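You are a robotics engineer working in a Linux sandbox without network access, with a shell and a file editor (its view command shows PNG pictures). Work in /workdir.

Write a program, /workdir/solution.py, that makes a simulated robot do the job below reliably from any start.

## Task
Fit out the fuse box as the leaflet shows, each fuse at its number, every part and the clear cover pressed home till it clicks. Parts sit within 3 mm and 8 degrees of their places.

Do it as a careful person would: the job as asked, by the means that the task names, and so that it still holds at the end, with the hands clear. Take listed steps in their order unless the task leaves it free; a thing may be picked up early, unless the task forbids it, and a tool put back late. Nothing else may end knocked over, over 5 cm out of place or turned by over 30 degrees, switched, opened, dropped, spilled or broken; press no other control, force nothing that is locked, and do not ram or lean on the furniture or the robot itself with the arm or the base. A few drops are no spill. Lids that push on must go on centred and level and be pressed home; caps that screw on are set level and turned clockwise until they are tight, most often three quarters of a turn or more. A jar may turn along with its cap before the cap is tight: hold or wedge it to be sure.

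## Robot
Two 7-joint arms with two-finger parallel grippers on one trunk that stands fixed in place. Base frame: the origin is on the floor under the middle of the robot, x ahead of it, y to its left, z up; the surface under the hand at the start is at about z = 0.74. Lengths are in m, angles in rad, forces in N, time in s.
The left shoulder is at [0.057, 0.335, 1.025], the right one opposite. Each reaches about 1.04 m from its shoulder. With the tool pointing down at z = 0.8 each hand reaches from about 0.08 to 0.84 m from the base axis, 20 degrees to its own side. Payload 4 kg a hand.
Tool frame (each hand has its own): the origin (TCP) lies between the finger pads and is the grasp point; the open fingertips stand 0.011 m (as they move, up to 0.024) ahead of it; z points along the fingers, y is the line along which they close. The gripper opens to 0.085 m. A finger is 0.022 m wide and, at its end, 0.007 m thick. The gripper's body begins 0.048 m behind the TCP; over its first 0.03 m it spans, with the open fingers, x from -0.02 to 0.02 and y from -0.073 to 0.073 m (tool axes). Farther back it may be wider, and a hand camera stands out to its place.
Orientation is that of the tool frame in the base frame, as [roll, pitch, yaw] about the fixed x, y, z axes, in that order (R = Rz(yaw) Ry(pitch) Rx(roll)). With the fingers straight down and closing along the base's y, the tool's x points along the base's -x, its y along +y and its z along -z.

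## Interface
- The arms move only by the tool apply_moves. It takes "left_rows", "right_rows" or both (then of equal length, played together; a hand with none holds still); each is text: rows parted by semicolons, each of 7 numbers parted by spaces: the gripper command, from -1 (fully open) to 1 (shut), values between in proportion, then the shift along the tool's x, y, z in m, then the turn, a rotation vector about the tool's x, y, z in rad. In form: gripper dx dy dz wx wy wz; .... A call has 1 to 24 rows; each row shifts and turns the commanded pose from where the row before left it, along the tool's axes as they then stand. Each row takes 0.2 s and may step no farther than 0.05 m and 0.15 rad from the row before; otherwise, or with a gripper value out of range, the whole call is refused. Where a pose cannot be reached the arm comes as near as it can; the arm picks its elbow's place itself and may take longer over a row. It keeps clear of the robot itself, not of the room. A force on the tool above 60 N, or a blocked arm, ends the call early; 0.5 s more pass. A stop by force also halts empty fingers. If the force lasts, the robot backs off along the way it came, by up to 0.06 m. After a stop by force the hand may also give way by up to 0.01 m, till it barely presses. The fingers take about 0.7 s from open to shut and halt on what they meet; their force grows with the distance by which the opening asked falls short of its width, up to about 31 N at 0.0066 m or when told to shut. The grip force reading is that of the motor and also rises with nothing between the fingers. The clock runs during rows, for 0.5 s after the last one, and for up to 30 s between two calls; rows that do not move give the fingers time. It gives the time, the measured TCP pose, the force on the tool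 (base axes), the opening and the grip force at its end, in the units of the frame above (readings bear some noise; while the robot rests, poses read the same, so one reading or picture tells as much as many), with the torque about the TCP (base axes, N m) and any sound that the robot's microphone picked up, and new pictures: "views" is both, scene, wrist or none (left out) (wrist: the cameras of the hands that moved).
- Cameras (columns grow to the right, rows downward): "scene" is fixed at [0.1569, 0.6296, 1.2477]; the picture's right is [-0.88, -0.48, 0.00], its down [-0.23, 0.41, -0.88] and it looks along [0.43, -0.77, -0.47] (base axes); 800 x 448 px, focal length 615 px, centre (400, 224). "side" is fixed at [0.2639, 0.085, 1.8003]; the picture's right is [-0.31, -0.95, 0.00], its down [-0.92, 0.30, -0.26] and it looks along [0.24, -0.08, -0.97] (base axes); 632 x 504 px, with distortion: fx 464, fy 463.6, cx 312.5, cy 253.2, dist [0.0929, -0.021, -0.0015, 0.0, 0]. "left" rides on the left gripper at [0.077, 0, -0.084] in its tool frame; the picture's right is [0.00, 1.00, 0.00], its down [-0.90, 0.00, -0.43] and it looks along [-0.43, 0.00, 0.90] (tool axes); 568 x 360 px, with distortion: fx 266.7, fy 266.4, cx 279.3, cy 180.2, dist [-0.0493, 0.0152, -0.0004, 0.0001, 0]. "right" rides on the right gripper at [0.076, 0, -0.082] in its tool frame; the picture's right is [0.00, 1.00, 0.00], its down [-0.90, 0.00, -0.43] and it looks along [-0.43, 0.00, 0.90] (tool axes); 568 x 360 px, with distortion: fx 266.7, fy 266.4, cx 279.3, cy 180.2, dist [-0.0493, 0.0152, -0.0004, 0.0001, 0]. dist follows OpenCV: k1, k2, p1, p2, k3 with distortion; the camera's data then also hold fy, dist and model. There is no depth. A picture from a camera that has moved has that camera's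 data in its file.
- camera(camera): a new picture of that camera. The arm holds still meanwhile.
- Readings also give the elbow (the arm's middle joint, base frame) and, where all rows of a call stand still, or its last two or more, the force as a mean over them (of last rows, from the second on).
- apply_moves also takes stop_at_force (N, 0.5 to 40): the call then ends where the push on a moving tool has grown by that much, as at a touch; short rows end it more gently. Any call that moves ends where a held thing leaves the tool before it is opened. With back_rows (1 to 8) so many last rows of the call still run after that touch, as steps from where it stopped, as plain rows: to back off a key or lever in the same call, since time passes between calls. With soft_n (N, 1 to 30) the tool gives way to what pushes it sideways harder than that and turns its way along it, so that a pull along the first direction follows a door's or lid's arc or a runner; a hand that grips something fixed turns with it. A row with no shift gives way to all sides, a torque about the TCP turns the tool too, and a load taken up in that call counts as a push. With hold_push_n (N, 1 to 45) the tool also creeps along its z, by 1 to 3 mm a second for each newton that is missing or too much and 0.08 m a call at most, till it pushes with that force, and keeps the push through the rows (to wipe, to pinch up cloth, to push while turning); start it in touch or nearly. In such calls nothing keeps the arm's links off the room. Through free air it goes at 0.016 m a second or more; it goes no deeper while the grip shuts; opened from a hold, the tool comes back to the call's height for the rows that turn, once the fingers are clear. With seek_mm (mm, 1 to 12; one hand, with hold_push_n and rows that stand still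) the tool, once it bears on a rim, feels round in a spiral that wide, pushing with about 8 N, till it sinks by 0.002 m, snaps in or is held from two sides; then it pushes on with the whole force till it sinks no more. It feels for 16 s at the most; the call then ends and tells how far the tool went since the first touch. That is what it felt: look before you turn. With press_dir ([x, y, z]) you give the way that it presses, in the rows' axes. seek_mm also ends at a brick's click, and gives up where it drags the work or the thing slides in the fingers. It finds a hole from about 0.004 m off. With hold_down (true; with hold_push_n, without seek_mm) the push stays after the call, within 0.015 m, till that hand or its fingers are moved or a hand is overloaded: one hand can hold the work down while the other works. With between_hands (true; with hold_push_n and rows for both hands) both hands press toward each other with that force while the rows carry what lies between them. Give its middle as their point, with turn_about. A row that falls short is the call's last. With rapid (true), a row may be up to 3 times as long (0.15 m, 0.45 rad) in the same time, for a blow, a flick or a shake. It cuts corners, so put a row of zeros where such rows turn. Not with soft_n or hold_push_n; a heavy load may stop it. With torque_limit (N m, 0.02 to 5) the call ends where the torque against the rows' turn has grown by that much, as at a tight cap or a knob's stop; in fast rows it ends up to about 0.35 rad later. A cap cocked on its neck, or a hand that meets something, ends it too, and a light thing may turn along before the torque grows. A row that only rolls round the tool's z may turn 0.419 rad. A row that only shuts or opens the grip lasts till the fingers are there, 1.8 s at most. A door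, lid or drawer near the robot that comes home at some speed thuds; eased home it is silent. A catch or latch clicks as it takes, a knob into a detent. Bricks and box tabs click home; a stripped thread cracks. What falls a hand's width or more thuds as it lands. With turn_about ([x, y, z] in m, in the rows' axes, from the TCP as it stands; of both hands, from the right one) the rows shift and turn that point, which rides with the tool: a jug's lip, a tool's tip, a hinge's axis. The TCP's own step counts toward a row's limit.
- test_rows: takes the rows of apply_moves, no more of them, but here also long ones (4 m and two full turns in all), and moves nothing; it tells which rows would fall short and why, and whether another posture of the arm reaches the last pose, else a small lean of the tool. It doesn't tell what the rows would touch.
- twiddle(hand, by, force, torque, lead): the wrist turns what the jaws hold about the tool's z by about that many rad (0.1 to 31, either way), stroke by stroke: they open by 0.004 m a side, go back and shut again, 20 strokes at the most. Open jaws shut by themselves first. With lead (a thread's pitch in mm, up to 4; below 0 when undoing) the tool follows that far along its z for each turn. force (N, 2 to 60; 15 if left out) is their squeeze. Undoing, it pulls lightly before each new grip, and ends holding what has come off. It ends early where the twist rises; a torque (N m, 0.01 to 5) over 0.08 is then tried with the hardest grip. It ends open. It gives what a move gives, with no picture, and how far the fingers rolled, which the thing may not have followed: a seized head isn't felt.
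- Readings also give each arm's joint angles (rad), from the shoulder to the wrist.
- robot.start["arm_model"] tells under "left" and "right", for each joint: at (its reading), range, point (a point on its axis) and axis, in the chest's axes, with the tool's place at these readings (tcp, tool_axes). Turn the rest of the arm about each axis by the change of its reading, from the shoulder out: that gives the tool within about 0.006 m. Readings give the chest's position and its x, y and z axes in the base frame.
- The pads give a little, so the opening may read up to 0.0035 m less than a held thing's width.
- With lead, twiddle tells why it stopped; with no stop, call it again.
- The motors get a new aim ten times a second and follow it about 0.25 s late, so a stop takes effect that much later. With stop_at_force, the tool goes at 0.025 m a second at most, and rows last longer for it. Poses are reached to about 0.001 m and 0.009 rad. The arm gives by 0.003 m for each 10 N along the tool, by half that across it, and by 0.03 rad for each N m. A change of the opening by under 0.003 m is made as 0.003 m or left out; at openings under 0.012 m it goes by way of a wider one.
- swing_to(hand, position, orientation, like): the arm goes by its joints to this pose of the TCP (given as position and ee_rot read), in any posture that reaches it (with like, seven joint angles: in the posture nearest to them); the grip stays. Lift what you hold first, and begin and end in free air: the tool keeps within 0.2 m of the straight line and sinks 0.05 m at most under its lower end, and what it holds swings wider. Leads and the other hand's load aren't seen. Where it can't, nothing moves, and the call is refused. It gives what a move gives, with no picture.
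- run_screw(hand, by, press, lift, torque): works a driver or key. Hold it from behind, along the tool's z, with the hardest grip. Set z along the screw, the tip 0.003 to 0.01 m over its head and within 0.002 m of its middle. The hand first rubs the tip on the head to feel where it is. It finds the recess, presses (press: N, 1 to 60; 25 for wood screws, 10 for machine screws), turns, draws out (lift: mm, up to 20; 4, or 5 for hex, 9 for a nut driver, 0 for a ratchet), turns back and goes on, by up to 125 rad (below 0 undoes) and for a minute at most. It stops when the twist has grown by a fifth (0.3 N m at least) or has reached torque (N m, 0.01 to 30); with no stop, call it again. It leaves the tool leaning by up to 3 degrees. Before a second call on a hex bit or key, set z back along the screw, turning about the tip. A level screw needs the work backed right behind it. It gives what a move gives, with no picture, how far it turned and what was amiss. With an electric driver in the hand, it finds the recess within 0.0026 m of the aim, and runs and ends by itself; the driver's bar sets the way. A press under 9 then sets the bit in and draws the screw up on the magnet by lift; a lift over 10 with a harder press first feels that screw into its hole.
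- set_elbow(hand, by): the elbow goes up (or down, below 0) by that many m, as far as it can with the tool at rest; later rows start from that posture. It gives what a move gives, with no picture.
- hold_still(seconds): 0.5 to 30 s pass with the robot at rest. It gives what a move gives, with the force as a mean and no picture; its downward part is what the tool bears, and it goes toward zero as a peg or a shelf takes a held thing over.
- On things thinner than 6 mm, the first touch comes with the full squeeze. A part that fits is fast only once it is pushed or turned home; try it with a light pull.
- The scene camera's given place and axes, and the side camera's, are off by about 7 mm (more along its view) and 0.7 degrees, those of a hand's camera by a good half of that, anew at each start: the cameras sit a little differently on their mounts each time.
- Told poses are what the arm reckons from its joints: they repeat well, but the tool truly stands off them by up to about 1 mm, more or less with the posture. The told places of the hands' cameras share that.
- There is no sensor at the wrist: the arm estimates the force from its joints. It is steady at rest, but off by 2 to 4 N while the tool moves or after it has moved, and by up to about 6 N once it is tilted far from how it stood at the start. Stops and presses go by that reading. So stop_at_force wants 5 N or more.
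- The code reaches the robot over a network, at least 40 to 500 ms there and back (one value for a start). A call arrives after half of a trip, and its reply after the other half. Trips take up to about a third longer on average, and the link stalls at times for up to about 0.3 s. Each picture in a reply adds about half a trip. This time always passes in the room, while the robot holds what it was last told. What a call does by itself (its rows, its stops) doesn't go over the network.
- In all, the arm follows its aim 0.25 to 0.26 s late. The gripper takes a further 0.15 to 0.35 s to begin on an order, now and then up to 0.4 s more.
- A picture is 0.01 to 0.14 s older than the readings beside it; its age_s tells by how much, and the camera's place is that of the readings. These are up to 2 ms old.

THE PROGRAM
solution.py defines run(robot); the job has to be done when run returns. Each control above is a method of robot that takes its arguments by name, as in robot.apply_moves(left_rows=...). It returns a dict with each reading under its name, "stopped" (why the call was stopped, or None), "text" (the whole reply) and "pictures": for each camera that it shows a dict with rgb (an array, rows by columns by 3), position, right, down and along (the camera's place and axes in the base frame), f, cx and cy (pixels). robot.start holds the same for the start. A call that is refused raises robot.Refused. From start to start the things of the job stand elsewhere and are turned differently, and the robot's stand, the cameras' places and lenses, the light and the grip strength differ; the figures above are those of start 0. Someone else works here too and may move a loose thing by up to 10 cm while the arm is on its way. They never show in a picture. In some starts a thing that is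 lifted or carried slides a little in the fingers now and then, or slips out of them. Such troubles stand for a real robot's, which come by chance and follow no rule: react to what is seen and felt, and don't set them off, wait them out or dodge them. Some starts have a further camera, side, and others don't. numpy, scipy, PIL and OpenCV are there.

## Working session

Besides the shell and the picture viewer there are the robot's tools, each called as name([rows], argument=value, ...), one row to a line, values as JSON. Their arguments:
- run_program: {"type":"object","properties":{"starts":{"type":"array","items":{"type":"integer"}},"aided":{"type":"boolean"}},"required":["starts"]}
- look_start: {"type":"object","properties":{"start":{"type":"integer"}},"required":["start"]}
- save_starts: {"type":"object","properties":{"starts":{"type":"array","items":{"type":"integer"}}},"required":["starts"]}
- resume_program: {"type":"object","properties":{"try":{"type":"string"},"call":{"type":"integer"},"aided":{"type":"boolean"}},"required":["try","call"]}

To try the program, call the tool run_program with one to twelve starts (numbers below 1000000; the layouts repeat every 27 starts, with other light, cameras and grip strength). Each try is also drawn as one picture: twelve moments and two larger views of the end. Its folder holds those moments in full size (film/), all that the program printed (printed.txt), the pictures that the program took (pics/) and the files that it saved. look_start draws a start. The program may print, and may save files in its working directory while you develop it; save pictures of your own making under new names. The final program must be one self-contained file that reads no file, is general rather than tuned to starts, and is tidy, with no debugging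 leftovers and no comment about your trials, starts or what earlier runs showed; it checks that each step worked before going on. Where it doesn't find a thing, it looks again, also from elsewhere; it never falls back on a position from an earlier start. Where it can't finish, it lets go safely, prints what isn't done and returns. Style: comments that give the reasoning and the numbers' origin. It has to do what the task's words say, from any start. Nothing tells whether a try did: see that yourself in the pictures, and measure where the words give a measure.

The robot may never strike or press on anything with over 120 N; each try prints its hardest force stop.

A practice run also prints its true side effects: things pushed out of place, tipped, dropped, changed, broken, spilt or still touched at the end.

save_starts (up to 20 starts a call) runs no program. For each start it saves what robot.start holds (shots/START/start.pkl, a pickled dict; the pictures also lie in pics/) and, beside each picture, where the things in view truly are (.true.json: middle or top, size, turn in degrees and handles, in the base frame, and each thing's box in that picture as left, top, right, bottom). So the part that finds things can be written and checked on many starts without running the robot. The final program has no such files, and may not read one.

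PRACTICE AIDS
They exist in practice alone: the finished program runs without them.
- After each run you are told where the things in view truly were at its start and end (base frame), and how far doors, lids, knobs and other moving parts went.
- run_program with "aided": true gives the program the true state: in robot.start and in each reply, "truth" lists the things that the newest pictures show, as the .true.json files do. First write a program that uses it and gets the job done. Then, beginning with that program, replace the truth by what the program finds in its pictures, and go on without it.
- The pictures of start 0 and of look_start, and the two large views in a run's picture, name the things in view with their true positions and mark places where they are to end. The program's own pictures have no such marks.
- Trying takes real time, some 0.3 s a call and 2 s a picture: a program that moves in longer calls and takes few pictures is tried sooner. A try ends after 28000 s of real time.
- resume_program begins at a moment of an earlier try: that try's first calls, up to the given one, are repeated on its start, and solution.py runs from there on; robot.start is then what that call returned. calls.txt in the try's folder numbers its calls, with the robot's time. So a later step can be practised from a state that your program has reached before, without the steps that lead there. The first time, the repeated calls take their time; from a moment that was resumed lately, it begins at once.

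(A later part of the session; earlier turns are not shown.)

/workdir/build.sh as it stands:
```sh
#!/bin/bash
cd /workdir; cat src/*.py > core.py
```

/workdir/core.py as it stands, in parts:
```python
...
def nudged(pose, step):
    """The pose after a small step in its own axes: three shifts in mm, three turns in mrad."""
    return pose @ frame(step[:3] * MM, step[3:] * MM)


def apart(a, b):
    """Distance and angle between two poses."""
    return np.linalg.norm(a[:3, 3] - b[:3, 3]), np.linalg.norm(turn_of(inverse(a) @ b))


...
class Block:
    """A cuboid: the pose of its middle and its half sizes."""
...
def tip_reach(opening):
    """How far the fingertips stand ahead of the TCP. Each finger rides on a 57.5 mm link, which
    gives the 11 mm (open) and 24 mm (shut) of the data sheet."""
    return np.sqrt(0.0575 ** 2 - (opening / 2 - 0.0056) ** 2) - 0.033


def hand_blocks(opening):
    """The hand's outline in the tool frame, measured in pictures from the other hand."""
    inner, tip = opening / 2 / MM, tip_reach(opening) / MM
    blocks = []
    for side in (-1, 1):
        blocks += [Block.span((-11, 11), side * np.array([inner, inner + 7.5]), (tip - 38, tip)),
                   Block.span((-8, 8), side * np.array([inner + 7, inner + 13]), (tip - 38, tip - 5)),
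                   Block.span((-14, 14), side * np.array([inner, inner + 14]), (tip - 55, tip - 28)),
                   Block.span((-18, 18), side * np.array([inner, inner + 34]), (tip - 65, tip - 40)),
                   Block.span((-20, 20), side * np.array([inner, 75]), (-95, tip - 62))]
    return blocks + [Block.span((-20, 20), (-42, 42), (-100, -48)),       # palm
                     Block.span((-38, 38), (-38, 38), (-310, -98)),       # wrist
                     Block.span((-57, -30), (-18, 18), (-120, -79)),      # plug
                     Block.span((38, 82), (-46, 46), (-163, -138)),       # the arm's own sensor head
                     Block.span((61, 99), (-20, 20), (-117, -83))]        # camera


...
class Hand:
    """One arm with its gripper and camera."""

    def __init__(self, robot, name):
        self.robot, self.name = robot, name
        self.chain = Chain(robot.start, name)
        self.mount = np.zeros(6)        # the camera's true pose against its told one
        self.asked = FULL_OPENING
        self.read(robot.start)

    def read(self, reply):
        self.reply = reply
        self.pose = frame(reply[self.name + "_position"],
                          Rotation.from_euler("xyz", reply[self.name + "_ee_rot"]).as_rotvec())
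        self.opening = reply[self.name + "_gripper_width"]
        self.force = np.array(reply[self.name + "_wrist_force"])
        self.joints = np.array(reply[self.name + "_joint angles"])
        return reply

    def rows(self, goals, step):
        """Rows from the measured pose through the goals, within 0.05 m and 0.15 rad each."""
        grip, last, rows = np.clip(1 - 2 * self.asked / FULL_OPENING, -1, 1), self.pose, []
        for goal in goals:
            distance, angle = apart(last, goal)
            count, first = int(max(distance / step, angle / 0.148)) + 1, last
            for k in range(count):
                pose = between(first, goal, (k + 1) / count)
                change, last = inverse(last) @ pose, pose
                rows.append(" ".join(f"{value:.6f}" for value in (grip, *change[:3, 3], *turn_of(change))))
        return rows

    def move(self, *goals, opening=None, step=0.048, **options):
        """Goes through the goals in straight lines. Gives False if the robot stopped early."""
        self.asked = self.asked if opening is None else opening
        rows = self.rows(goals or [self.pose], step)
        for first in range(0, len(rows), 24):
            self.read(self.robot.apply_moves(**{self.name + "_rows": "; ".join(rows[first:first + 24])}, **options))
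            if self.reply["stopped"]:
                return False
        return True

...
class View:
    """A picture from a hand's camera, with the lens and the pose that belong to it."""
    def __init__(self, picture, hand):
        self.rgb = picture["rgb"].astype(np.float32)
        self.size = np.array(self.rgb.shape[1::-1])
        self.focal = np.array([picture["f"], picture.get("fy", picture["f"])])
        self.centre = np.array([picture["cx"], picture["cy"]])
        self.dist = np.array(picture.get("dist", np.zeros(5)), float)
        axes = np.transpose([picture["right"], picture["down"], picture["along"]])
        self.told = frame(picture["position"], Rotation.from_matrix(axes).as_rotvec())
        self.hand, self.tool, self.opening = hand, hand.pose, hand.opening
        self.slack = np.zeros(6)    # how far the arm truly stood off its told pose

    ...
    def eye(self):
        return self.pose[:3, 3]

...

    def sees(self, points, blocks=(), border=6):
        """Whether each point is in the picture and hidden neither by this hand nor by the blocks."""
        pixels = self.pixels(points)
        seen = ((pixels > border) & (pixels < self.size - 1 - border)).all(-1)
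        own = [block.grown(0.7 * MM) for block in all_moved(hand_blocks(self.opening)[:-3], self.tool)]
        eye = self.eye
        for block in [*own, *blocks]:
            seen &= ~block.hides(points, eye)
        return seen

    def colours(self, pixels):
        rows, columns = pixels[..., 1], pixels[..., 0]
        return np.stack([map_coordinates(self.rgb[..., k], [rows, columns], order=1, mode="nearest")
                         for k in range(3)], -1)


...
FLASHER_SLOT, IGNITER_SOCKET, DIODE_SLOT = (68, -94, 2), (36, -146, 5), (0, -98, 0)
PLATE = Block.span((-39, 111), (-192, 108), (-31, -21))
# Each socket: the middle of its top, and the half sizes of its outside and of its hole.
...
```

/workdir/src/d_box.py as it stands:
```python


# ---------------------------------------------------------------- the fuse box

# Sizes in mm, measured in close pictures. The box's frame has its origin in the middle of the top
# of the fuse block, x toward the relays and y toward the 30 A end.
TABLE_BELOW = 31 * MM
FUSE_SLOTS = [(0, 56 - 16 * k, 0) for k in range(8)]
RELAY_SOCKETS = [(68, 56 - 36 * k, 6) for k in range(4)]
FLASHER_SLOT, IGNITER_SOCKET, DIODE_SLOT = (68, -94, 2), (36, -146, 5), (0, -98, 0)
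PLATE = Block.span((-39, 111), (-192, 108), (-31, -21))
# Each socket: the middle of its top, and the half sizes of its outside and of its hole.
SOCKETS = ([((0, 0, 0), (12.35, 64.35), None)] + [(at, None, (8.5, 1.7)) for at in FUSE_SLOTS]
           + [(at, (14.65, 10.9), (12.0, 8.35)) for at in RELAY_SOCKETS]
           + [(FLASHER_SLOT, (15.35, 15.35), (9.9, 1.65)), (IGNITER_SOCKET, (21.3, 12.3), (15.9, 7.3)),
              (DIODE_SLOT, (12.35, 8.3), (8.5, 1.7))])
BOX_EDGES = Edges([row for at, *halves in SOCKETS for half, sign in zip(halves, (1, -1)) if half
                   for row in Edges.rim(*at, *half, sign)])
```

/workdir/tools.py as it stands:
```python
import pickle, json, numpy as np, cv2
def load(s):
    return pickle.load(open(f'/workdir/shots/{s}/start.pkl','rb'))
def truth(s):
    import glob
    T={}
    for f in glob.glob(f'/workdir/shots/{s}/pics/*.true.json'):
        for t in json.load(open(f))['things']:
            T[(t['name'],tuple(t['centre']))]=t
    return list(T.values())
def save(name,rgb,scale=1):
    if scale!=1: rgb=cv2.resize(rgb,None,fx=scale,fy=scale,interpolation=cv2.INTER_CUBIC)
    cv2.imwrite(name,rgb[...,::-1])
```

```bash
cd /workdir
python - <<'EOF'
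from tools import *
import collections
for s in range(27):
    out=[]
    for t in truth(s):
        n=t['name']; tl=t.get('tilt'); z=t['foot_top_z']
        exp={'fuse':.746,'relay':.755,'flasher':.769,'diode':.751,'igniter':.764,'cover':.767}[n.split()[-1]]
        if abs(z[1]-exp)>.0015 and not (tl==0 and t['yaw'] in(-90,90)): out.append((n.split()[0][:3]+n.split()[-1][:3],t['centre'],t['yaw'],tl,z))
    if out: print(s,out)
EOF
```

```text
1 [('roufla', [0.747, -0.173, 0.754], -132.0, 91, [0.734, 0.775])]
2 [('blufus', [0.699, 0.376, 0.745], 7.0, 88, [0.739, 0.751]), ('roufla', [0.718, -0.534, 0.754], -58.0, 91, [0.735, 0.774])]
3 [('roufla', [0.588, -0.495, 0.754], 167.0, 91, [0.737, 0.771])]
6 [('redfus', [0.539, 0.298, 0.759], -23.0, 1, [0.749, 0.768])]
7 [('bluign', [0.57, -0.337, 0.756], -26.0, 101, [0.74, 0.772])]
9 [('blarel', [0.67, -0.156, 0.752], -5.0, 109, [0.74, 0.765])]
10 [('redfus', [0.674, 0.08, 0.747], -120.0, 88, [0.739, 0.755])]
11 [('yelfus', [0.538, 0.226, 0.746], -90.0, 98, [0.74, 0.751]), ('roufla', [0.612, -0.164, 0.757], 93.0, 99, [0.739, 0.775])]
12 [('blufus', [0.64, 0.281, 0.746], 90.0, 104, [0.74, 0.752])]
14 [('redfus', [0.667, 0.181, 0.747], -95.0, 108, [0.74, 0.753]), ('blarel', [0.581, -0.218, 0.752], 87.0, 90, [0.74, 0.765])]
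15 [('grefus', [0.667, 0.322, 0.749], -176.0, 94, [0.742, 0.756]), ('brodio', [0.593, -0.257, 0.749], 70.0, 90, [0.74, 0.758])]
16 [('roufla', [0.731, -0.505, 0.754], 97.0, 91, [0.734, 0.775])]
20 [('roufla', [0.705, -0.221, 0.757], -32.0, 100, [0.733, 0.781])]
21 [('bluign', [0.609, -0.503, 0.755], -90.0, 90, [0.74, 0.769])]
22 [('yelfus', [0.507, 0.14, 0.746], 175.0, 88, [0.739, 0.752]), ('roufla', [0.534, -0.542, 0.754], 89.0, 91, [0.734, 0.775])]
23 [('yelfus', [0.543, 0.187, 0.759], -26.0, 0, [0.749, 0.769]), ('brodio', [0.668, -0.218, 0.752], 64.0, 130, [0.74, 0.764])]
25 [('bluign', [0.6, -0.262, 0.755], 115.0, 94, [0.74, 0.77])]
26 [('blufus', [0.605, 0.474, 0.745], -180.0, 99, [0.74, 0.751]), ('whirel', [0.637, -0.118, 0.752], 87.0, 90, [0.74, 0.764])]
```

```bash
cd /workdir && mkdir -p old && cp -r src xl.py core.py old/ && cat > src/a_base.py <<'EOF'
import itertools

import cv2
import numpy as np
from scipy.ndimage import map_coordinates
from scipy.spatial.transform import Rotation

MM = 0.001
DEG = np.pi / 180
X, Y, Z = np.eye(3)


# ---------------------------------------------------------------- geometry

def frame(at=(0, 0, 0), turn=(0, 0, 0)):
    """A 4 x 4 pose from a place and a rotation vector, or many poses from many of them."""
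    at, turn = np.broadcast_arrays(np.array(at, float), np.array(turn, float))
    pose = np.tile(np.eye(4), (*at.shape[:-1], 1, 1))
    pose[..., :3, :3] = Rotation.from_rotvec(turn.reshape(-1, 3).copy()).as_matrix().reshape(*at.shape, 3)
    pose[..., :3, 3] = at
    return pose


def inverse(pose):
    return np.linalg.inv(pose)


def place(pose, points):
    return np.asarray(points) @ pose[:3, :3].T + pose[:3, 3]


def turn_of(pose):
    return Rotation.from_matrix(pose[:3, :3]).as_rotvec()


def shifted(pose, by):
    return frame(by) @ pose


def nudged(pose, step):
    """The pose after a small step in its own axes: three shifts in mm, three turns in mrad."""
    return pose @ frame(step[..., :3] * MM, step[..., 3:] * MM)


def apart(a, b):
    """Distance and angle between two poses."""
    return np.linalg.norm(a[:3, 3] - b[:3, 3]), np.linalg.norm(turn_of(inverse(a) @ b))


def between(a, b, share):
    pose = a @ frame(turn=turn_of(inverse(a) @ b) * share)
    pose[:3, 3] = a[:3, 3] + (b[:3, 3] - a[:3, 3]) * share
    return pose


def unit(vectors):
    return vectors / np.maximum(np.linalg.norm(vectors, axis=-1, keepdims=True), 1e-12)


def grid(*axes):
    """All combinations of the values, one to a row."""
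    return np.array(list(itertools.product(*axes)), float)


class Shape:
    """A set of cuboids: the poses of their middles and their half sizes."""

    def __init__(self, poses=(), halves=()):
        self.poses, self.halves = np.reshape(poses, (-1, 4, 4)), np.reshape(halves, (-1, 3))

    @classmethod
    def spans(cls, *cuboids):
        """From the ranges of x, y and z of each cuboid, in mm."""
        low, high = np.moveaxis(np.sort(cuboids) * MM, -1, 0)
        return cls(frame((low + high) / 2), (high - low) / 2)

    def __add__(self, other):
        return Shape(np.r_[self.poses, other.poses], np.r_[self.halves, other.halves])

    def moved(self, pose):
        """The shape at this pose, or its copies at these poses."""
        poses = np.reshape(pose, (-1, 1, 4, 4))
        return Shape(poses @ self.poses, np.tile(self.halves, (len(poses), 1)))

    def grown(self, by):
        return Shape(self.poses, self.halves + by)

    def corners(self):
        local = grid(*[(-1, 1)] * 3) * self.halves[:, None]
        return (local @ self.poses[:, :3, :3].transpose(0, 2, 1) + self.poses[:, None, :3, 3]).reshape(-1, 3)

    def depths(self, eye, rays):
        """How far along each ray from the eye each cuboid begins (infinite where the ray misses it)."""
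        turns = self.poses[:, :3, :3].transpose(0, 2, 1)
        start = (turns @ (eye - self.poses[:, :3, 3])[..., None]).astype(np.float32)
        slow = 1 / (turns.astype(np.float32) @ np.float32(rays).T + np.float32(1e-12))
        middle, half = -start * slow, np.abs(self.halves[..., None].astype(np.float32) * slow)
        enter, leave = (middle - half).max(1), (middle + half).min(1)
        return np.where((enter < leave) & (leave > 0), enter, np.inf)

    def hides(self, points, eye):
        """Whether the shape stands between the eye and each point."""
        return (self.depths(eye, points - eye) < 1).any(0)

    def gaps(self, poses, other, far=0.03):
        """For each pose of this shape its gap to the other, up to far; below 0 where they overlap.
        It is the widest gap along the 15 axes that can part two cuboids."""
        own = self.moved(poses)
        reach, other_reach = ((np.abs(s.poses[:, :3, :3]) @ s.halves[..., None])[..., 0] for s in (own, other))
        offsets = other.poses[:, :3, 3] - own.poses[:, None, :3, 3]
        i, j = np.nonzero((np.abs(offsets) < reach[:, None] + other_reach + far).all(-1))
        back = own.poses[i, :3, :3].transpose(0, 2, 1)
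        turn, t = back @ other.poses[j, :3, :3], back @ offsets[i, j][..., None]
        a, b, size = own.halves[i][:, :, None], other.halves[j][:, None], np.abs(turn)
        p, q = [1, 2, 0], [2, 0, 1]
        faces = np.abs(t) - a - (size * b).sum(2, keepdims=True)
        other_faces = np.abs((t * turn).sum(1, keepdims=True)) - b - (size * a).sum(1, keepdims=True)
        edges = (np.abs(t[:, q] * turn[:, p] - t[:, p] * turn[:, q]) - a[:, p] * size[:, q] - a[:, q] * size[:, p]
                 - b[..., p] * size[..., q] - b[..., q] * size[..., p])
        edges = np.where(size < 0.999, edges / np.sqrt(np.maximum(1 - turn ** 2, 1e-6)), -np.inf)
        gaps = np.full(len(own.poses) // len(self.poses), far)
        np.minimum.at(gaps, i // len(self.poses), np.maximum(np.maximum(faces, other_faces), edges).max((1, 2)))
        return gaps
EOF
cat > src/b_hand.py <<'EOF'


# ---------------------------------------------------------------- the robot

FULL_OPENING = 0.085
ROW_SHIFT, ROW_TURN = 0.048, 0.148      # just inside the limits of one row
WRIST_TO_TCP, ARM_REACH = 0.3095, (0.30, 0.722)      # from the arm model; the reach is shoulder to wrist
CAMERA = frame((0.0765, 0, -0.083), -Y * 25.5 * DEG)     # in the tool frame; its z is the line of sight
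PAD_HALF_WIDTH = 0.011


def pointing_down(at, yaw=0.0, lean=0.0):
    """A tool pose. Yaw 0 has the camera on the robot's side; a lean above 0 tips the hand toward
    its camera, so that the camera sinks."""
    return frame(at, Z * yaw) @ frame(turn=Y * (np.pi - lean))


def looking_at(target, distance, yaw, lean):
    """The tool pose whose camera has the target in the middle of its picture."""
    tool = pointing_down((0, 0, 0), yaw, lean)
    return shifted(tool, target - place(tool @ CAMERA, Z * distance))


def tip_reach(opening):
    """How far the fingertips stand ahead of the TCP. Each finger rides on a 57.5 mm link, which
    gives the 11 mm (open) and 24 mm (shut) of the data sheet."""
    return np.sqrt(0.0575 ** 2 - (opening / 2 - 0.0056) ** 2) - 0.033


def finger_shape(opening, narrowest=None):
    """The room that the fingers take between two openings, measured in pictures from the other hand."""
    narrowest = opening if narrowest is None else narrowest
    inner, outer, tip = narrowest / 2 / MM, opening / 2 / MM, tip_reach(narrowest) / MM
    links = [(11, 0, 7.5, -38, 0), (8, 7, 13, -38, -5), (14, 0, 14, -55, -28), (18, 0, 34, -65, -40)]
    return Shape.spans(*[((-x, x), (side * (inner + y0), side * (outer + y1)), (tip + z0, tip + z1))
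                         for x, y0, y1, z0, z1 in links for side in (-1, 1)],
                       *[((-20, 20), (side * inner, side * 75), (-95, tip - 62)) for side in (-1, 1)])


HAND_BODY = Shape.spans(((-20, 20), (-42, 42), (-100, -48)),        # palm
                        ((-38, 38), (-38, 38), (-310, -98)),        # wrist
                        ((-57, -30), (-18, 18), (-120, -79)),       # plug
                        ((38, 82), (-46, 46), (-163, -138)),        # the arm's own sensor head
                        ((61, 99), (-20, 20), (-117, -83)))         # camera


def sweep(a, b, long_way=False):
    """Poses a row apart from a to b: the TCP goes straight while the tool tips over and rolls."""
    axis = np.cross(a[:3, 2], b[:3, 2])
    tip = unit(axis) * np.arctan2(np.linalg.norm(axis), a[:3, 2] @ b[:3, 2])
    roll = turn_of(inverse(frame(turn=tip) @ a) @ b)[2]
    roll -= long_way * np.copysign(2 * np.pi, roll)
    count = int(max(np.hypot(roll, np.linalg.norm(tip)) / ROW_TURN, apart(a, b)[0] / ROW_SHIFT) * 1.01) + 1
    shares = np.arange(1, count + 1)[:, None] / count
    poses = frame(turn=tip * shares) @ a @ frame(turn=Z * roll * shares)
    poses[:, :3, 3] = a[:3, 3] + (b[:3, 3] - a[:3, 3]) * shares
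    return list(poses)


class Hand:
    """One arm with its gripper and camera."""

    def __init__(self, robot, name):
        self.robot, self.name = robot, name
        self.side = 1 if name == "left" else -1
        self.shoulder = np.array([0.057, 0.335 * self.side, 1.025])
        self.rest = pointing_down((0.42, 0.5 * self.side, 1.0), -90 * DEG)       # clear of the other arm's work
        self.easy_joints = list(robot.start[name + "_joint angles"])
        self.mount = np.zeros(6)        # the camera's true pose against its told one
        self.asked = FULL_OPENING
        self.load = Shape()             # what it holds, in the tool frame
        self.read(robot.start)

    def read(self, reply):
        self.reply = reply
        self.pose = frame(reply[self.name + "_position"],
                          Rotation.from_euler("xyz", reply[self.name + "_ee_rot"]).as_rotvec())
        self.opening = reply[self.name + "_gripper_width"]
        self.force = np.array(reply[self.name + "_wrist_force"])

    def shape(self):
        return finger_shape(max(self.opening, self.asked), min(self.opening, self.asked)) + HAND_BODY + self.load

    def in_reach(self, poses):
        span = np.linalg.norm(poses[..., :3, 3] - poses[..., :3, 2] * WRIST_TO_TCP - self.shoulder, axis=-1)
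        return (ARM_REACH[0] < span) & (span < ARM_REACH[1])

    def rows(self, poses):
        """The rows that lead from the measured pose through these poses."""
        grip = np.clip(1 - 2 * self.asked / FULL_OPENING, -1, 1)
        steps = inverse(np.array([self.pose, *poses[:-1]])) @ poses
        return [" ".join(f"{value:.6f}" for value in (grip, *step[:3, 3], *turn_of(step))) for step in steps]

    def move(self, *goals, opening=None, step=ROW_SHIFT, **options):
        """Goes through the goals in straight lines. Gives False if the robot stopped early."""
        self.asked = self.asked if opening is None else opening
        poses = [self.pose]
        for goal in goals or [self.pose]:
            last = poses[-1]
            count = int(max(np.divide(apart(last, goal), (step, ROW_TURN)))) + 1
            poses += [between(last, goal, (k + 1) / count) for k in range(count)]
        rows = self.rows(poses[1:])
        for first in range(0, len(rows), 24):
            self.read(self.robot.apply_moves(**{self.name + "_rows": "; ".join(rows[first:first + 24])}, **options))
            if self.reply["stopped"]:
                return False
        return True

    def can_follow(self, path):
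        """Asks the robot whether its joints allow the path."""
        picks = np.unique(np.linspace(0, len(path) - 1, 24).round().astype(int))
        rows = "; ".join(self.rows([path[k] for k in picks]))
        return "every row is in reach" in self.robot.test_rows(**{self.name + "_rows": rows})["text"]

    def paths(self, goal, obstacles):
        """Ways to the goal that clear the obstacles, for either way of rolling the lowest one."""
        shape = self.shape()
        # The arm lags and cuts corners, so it gets 20 mm of room wherever its ends have as much.
        room = shape.gaps([self.pose, goal], obstacles, 0.021).min() - MM
        for long_way in (False, True):
            for height in (0, 0.83, 0.87, 0.93, 1.0):
                up, over = (shifted(pose, Z * max(0, height - pose[2, 3])) for pose in (self.pose, goal))
                path = sweep(up, over, long_way)
                path = sweep(self.pose, up) * (up[2, 3] > self.pose[2, 3]) + path
                path = path + sweep(over, goal) * (over[2, 3] > goal[2, 3])
                if shape.gaps(path, obstacles, 0.021).min() >= room:
                    yield path
                    break

    def reach(self, goal, obstacles, opening=None):
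        """Takes the first clear path that the joints allow. Gives whether the hand arrived."""
        self.asked = self.asked if opening is None else opening
        path = next((path for path in self.paths(goal, obstacles) if self.can_follow(path)), None)
        if path is None or not self.move(*path):
            return False
        distance, angle = apart(self.pose, goal)
        return distance < 0.012 and angle < 0.06

    def unwind(self, obstacles):
        """Brings a twisted arm back to the posture that it started in, high above the table."""
        high = shifted(self.pose, np.array([0.42, 0.3 * self.side, 1.02]) - self.pose[:3, 3])
        if not self.reach(high, obstacles):
            self.move(shifted(self.pose, (-0.05, 0, max(0, 0.95 - self.pose[2, 3]))))
        try:
            self.read(self.robot.swing_to(hand=self.name, position=high[:3, 3].tolist(),
                                          orientation=[np.pi, 0, np.pi], like=self.easy_joints))
        except self.robot.Refused:
            pass

    def look(self):
        return View(self.robot.camera(camera=self.name)["pictures"][self.name], self)
EOF
python - <<'EOF'
s=open('/workdir/src/c_see.py').read()
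old=s[s.index('    def sees('):s.index('    def colours(')]
new='''    def sees(self, points, screen=Shape(), border=6):
        """Whether each point is in the picture and hidden neither by this hand nor by the screen."""
        pixels = self.pixels(points)
        inside = ((pixels > border) & (pixels < self.size - 1 - border)).all(-1)
        return inside & ~(self.fingers + screen).hides(points, self.eye)

'''
s=s.replace(old,new)
s=s.replace("        self.hand, self.tool, self.opening = hand, hand.pose, hand.opening\n","        self.hand, self.tool = hand, hand.pose\n        self.fingers = finger_shape(hand.opening).grown(0.7 * MM).moved(hand.pose)\n")
open('/workdir/src/c_see.py','w').write(s)
s=open('/workdir/src/d_box.py').read()
s=s.replace("PLATE = Block.span((-39, 111), (-192, 108), (-31, -21))","PLATE = Shape.spans(((-39, 111), (-192, 108), (-31, -21)))")
open('/workdir/src/d_box.py','w').write(s)
EOF
rm src/e_parts.py; ./build.sh
cat > xl.py <<'EOF'
# experiment helpers on top of core
from core import *
import pickle,time,os,glob,json
np.set_printoptions(suppress=True,precision=2,linewidth=170)
def shot(h,tag):
    pic=h.robot.camera(camera=h.name)['pictures'][h.name]
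    pickle.dump(dict(pic=pic,p=h.pose[:3,3],R=h.pose[:3,:3],w=h.opening,hand=h.name),open(tag+'.pkl','wb'))
    return View(pic,h)
class H:
    def __init__(s,name='right',mount=None): s.name=name; s.mount=np.zeros(6) if mount is None else np.array(mount,float)
def mk(f,hs):
    d=pickle.load(open(f,'rb')); h=hs[d['hand']] if isinstance(hs,dict) else hs
    h.pose=np.eye(4); h.pose[:3,:3]=d['R']; h.pose[:3,3]=d['p']; h.opening=d['w']; v=View(d['pic'],h); v.file=f; return v
def truth(s):
    T={}
    for f in glob.glob(f'/workdir/shots/{s}/pics/*.true.json'):
        for t in json.load(open(f))['things']: T[(t['name'],tuple(t['centre']))]=t
    return list(T.values())
def start_no(): return int(os.getcwd().split('start')[-1])
def save(name,rgb,sc=1,gam=1):
    im=(255*(np.clip(rgb,0,255)/255)**gam).astype(np.uint8)
    if sc!=1: im=cv2.resize(im,None,fx=sc,fy=sc,interpolation=cv2.INTER_CUBIC if sc>1 else cv2.INTER_AREA)
    cv2.imwrite(name,im[...,::-1])
def tile(ims,cols):
    h=max(i.shape[0] for i in ims); w=max(i.shape[1] for i in ims)
    ims=[cv2.copyMakeBorder(i,0,h-i.shape[0],0,w-i.shape[1],0) for i in ims]
    while len(ims)%cols: ims.append(np.zeros_like(ims[0]))
    return np.vstack([np.hstack(ims[i:i+cols]) for i in range(0,len(ims),cols)])
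EOF
python - <<'EOF'
import sys; sys.path.insert(0,'/workdir')
from xl import *
# check of the gap function against sampling
rng=np.random.default_rng(0)
A=Shape.spans(((-10,10),(-5,5),(-20,20))); B=Shape.spans(((-15,15),(-8,8),(-3,3)))
P=frame(rng.normal(0,.02,(8,3)),rng.normal(0,1,(8,3))); g=A.gaps(P,B,.1)
pts=grid(np.linspace(-.01,.01,21),np.linspace(-.005,.005,11),np.linspace(-.02,.02,41))
print(g*1000, np.array([np.linalg.norm(np.maximum(np.abs(place(p,pts))-B.halves[0],0),axis=1).min() for p in P])*1000)
for x,y,yaw,lean,d in [(.40,.08,0,-20,.3),(.40,.34,0,-20,.3),(.73,.34,-180,-22,.3),(.73,.1,-180,-22,.3),(.55,-.07,-180,-22,.3)]:
    T=looking_at(np.array([x,y,.74]),d,yaw*DEG,lean*DEG); print(T[:3,3],np.linalg.norm(T[:3,3]-T[:3,2]*.3095-[.057,.335,1.025]))
EOF
```

```text
[-9.68 -0.1  12.35  0.94 27.57 -3.8  -7.44  3.4 ] [ 0.    0.   12.36  0.98 27.57  0.    0.    3.41]
[0.41 0.08 0.93] 0.565745724198928
[0.41 0.34 0.93] 0.5050427946712729
[0.71 0.34 0.93] 0.5702264880262349
[0.71 0.1  0.93] 0.6167319090550883
[ 0.53 -0.07  0.93] 0.5733803888858355
```

```bash
cd /workdir && df -h . | tail -1 && cat > solution.py <<'EOF'
import sys; sys.path.insert(0,'/workdir')
from xl import *
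OB=Shape.spans(((200,1100),(-700,700),(700,775)))
def go(h,T,tag):
    c=h.reply['clock']
    if not h.reach(T,OB):
        print('fail',tag,h.reply['text'][-150:].replace('\n','|')); h.unwind(OB)
        if not h.reach(T,OB): print('fail again',tag); return
    open('log.txt','a').write(f"{tag} {h.reply['clock']-c:.1f} {np.array(h.reply[h.name+'_joint angles'])}\n")
    shot(h,tag)
def run(robot):
    L=Hand(robot,'left'); R=Hand(robot,'right'); L.reach(shifted(L.pose,(0,.25,-.05)),OB)
    T=truth(start_no())
    for h,views in ((R,[(.40,-.50,.3,0,-20),(.40,-.22,.3,0,-20),(.57,-.06,.26,0,-5),(.57,-.06,.2,-90,-45),(.57,-.06,.2,-180,-30),(.57,-.06,.2,-270,20),(.73,-.18,.3,-180,-22),(.73,-.5,.3,-180,-22)]),
                    (L,[(.40,.36,.3,0,-20),(.40,.08,.3,0,-20),(.57,-.02,.26,0,-5),(.57,-.02,.2,-90,5),(.57,-.02,.2,-180,-30),(.73,.08,.3,-180,-22),(.73,.36,.3,-180,-22)])):
        for k,(x,y,d,yaw,lean) in enumerate(views):
            go(h,looking_at(np.array([x,y,.74 if d==.3 else .77]),d,yaw*DEG,lean*DEG),f'sv_{h.name[0]}{k}')
        mine=sorted([(i,t) for i,t in enumerate(T) if (t['centre'][1]>0)==(h is L)],key=lambda e:e[1]['centre'][0])
        for j,(yaw,lean) in enumerate([(-180,-22),(-90,10 if h is L else -45)]):
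            for i,t in mine[::-1 if j==0 else 1]:
                c=np.array(t['centre']); far=c[0]>.74
                g=looking_at(c,.19 if far or 'cover' in t['name'] else .16,yaw*DEG,(lean-(20 if far and j==0 else 0))*DEG)
                g=shifted(g,(min(0,.74-g[0,3]),0,max(0,.835-g[2,3])))
                go(h,g,f'p{i:02d}_{j}')
        h.reach(h.rest,OB)
EOF
```

```text
/dev/vda        252G  1.9G   80G   3% /
```

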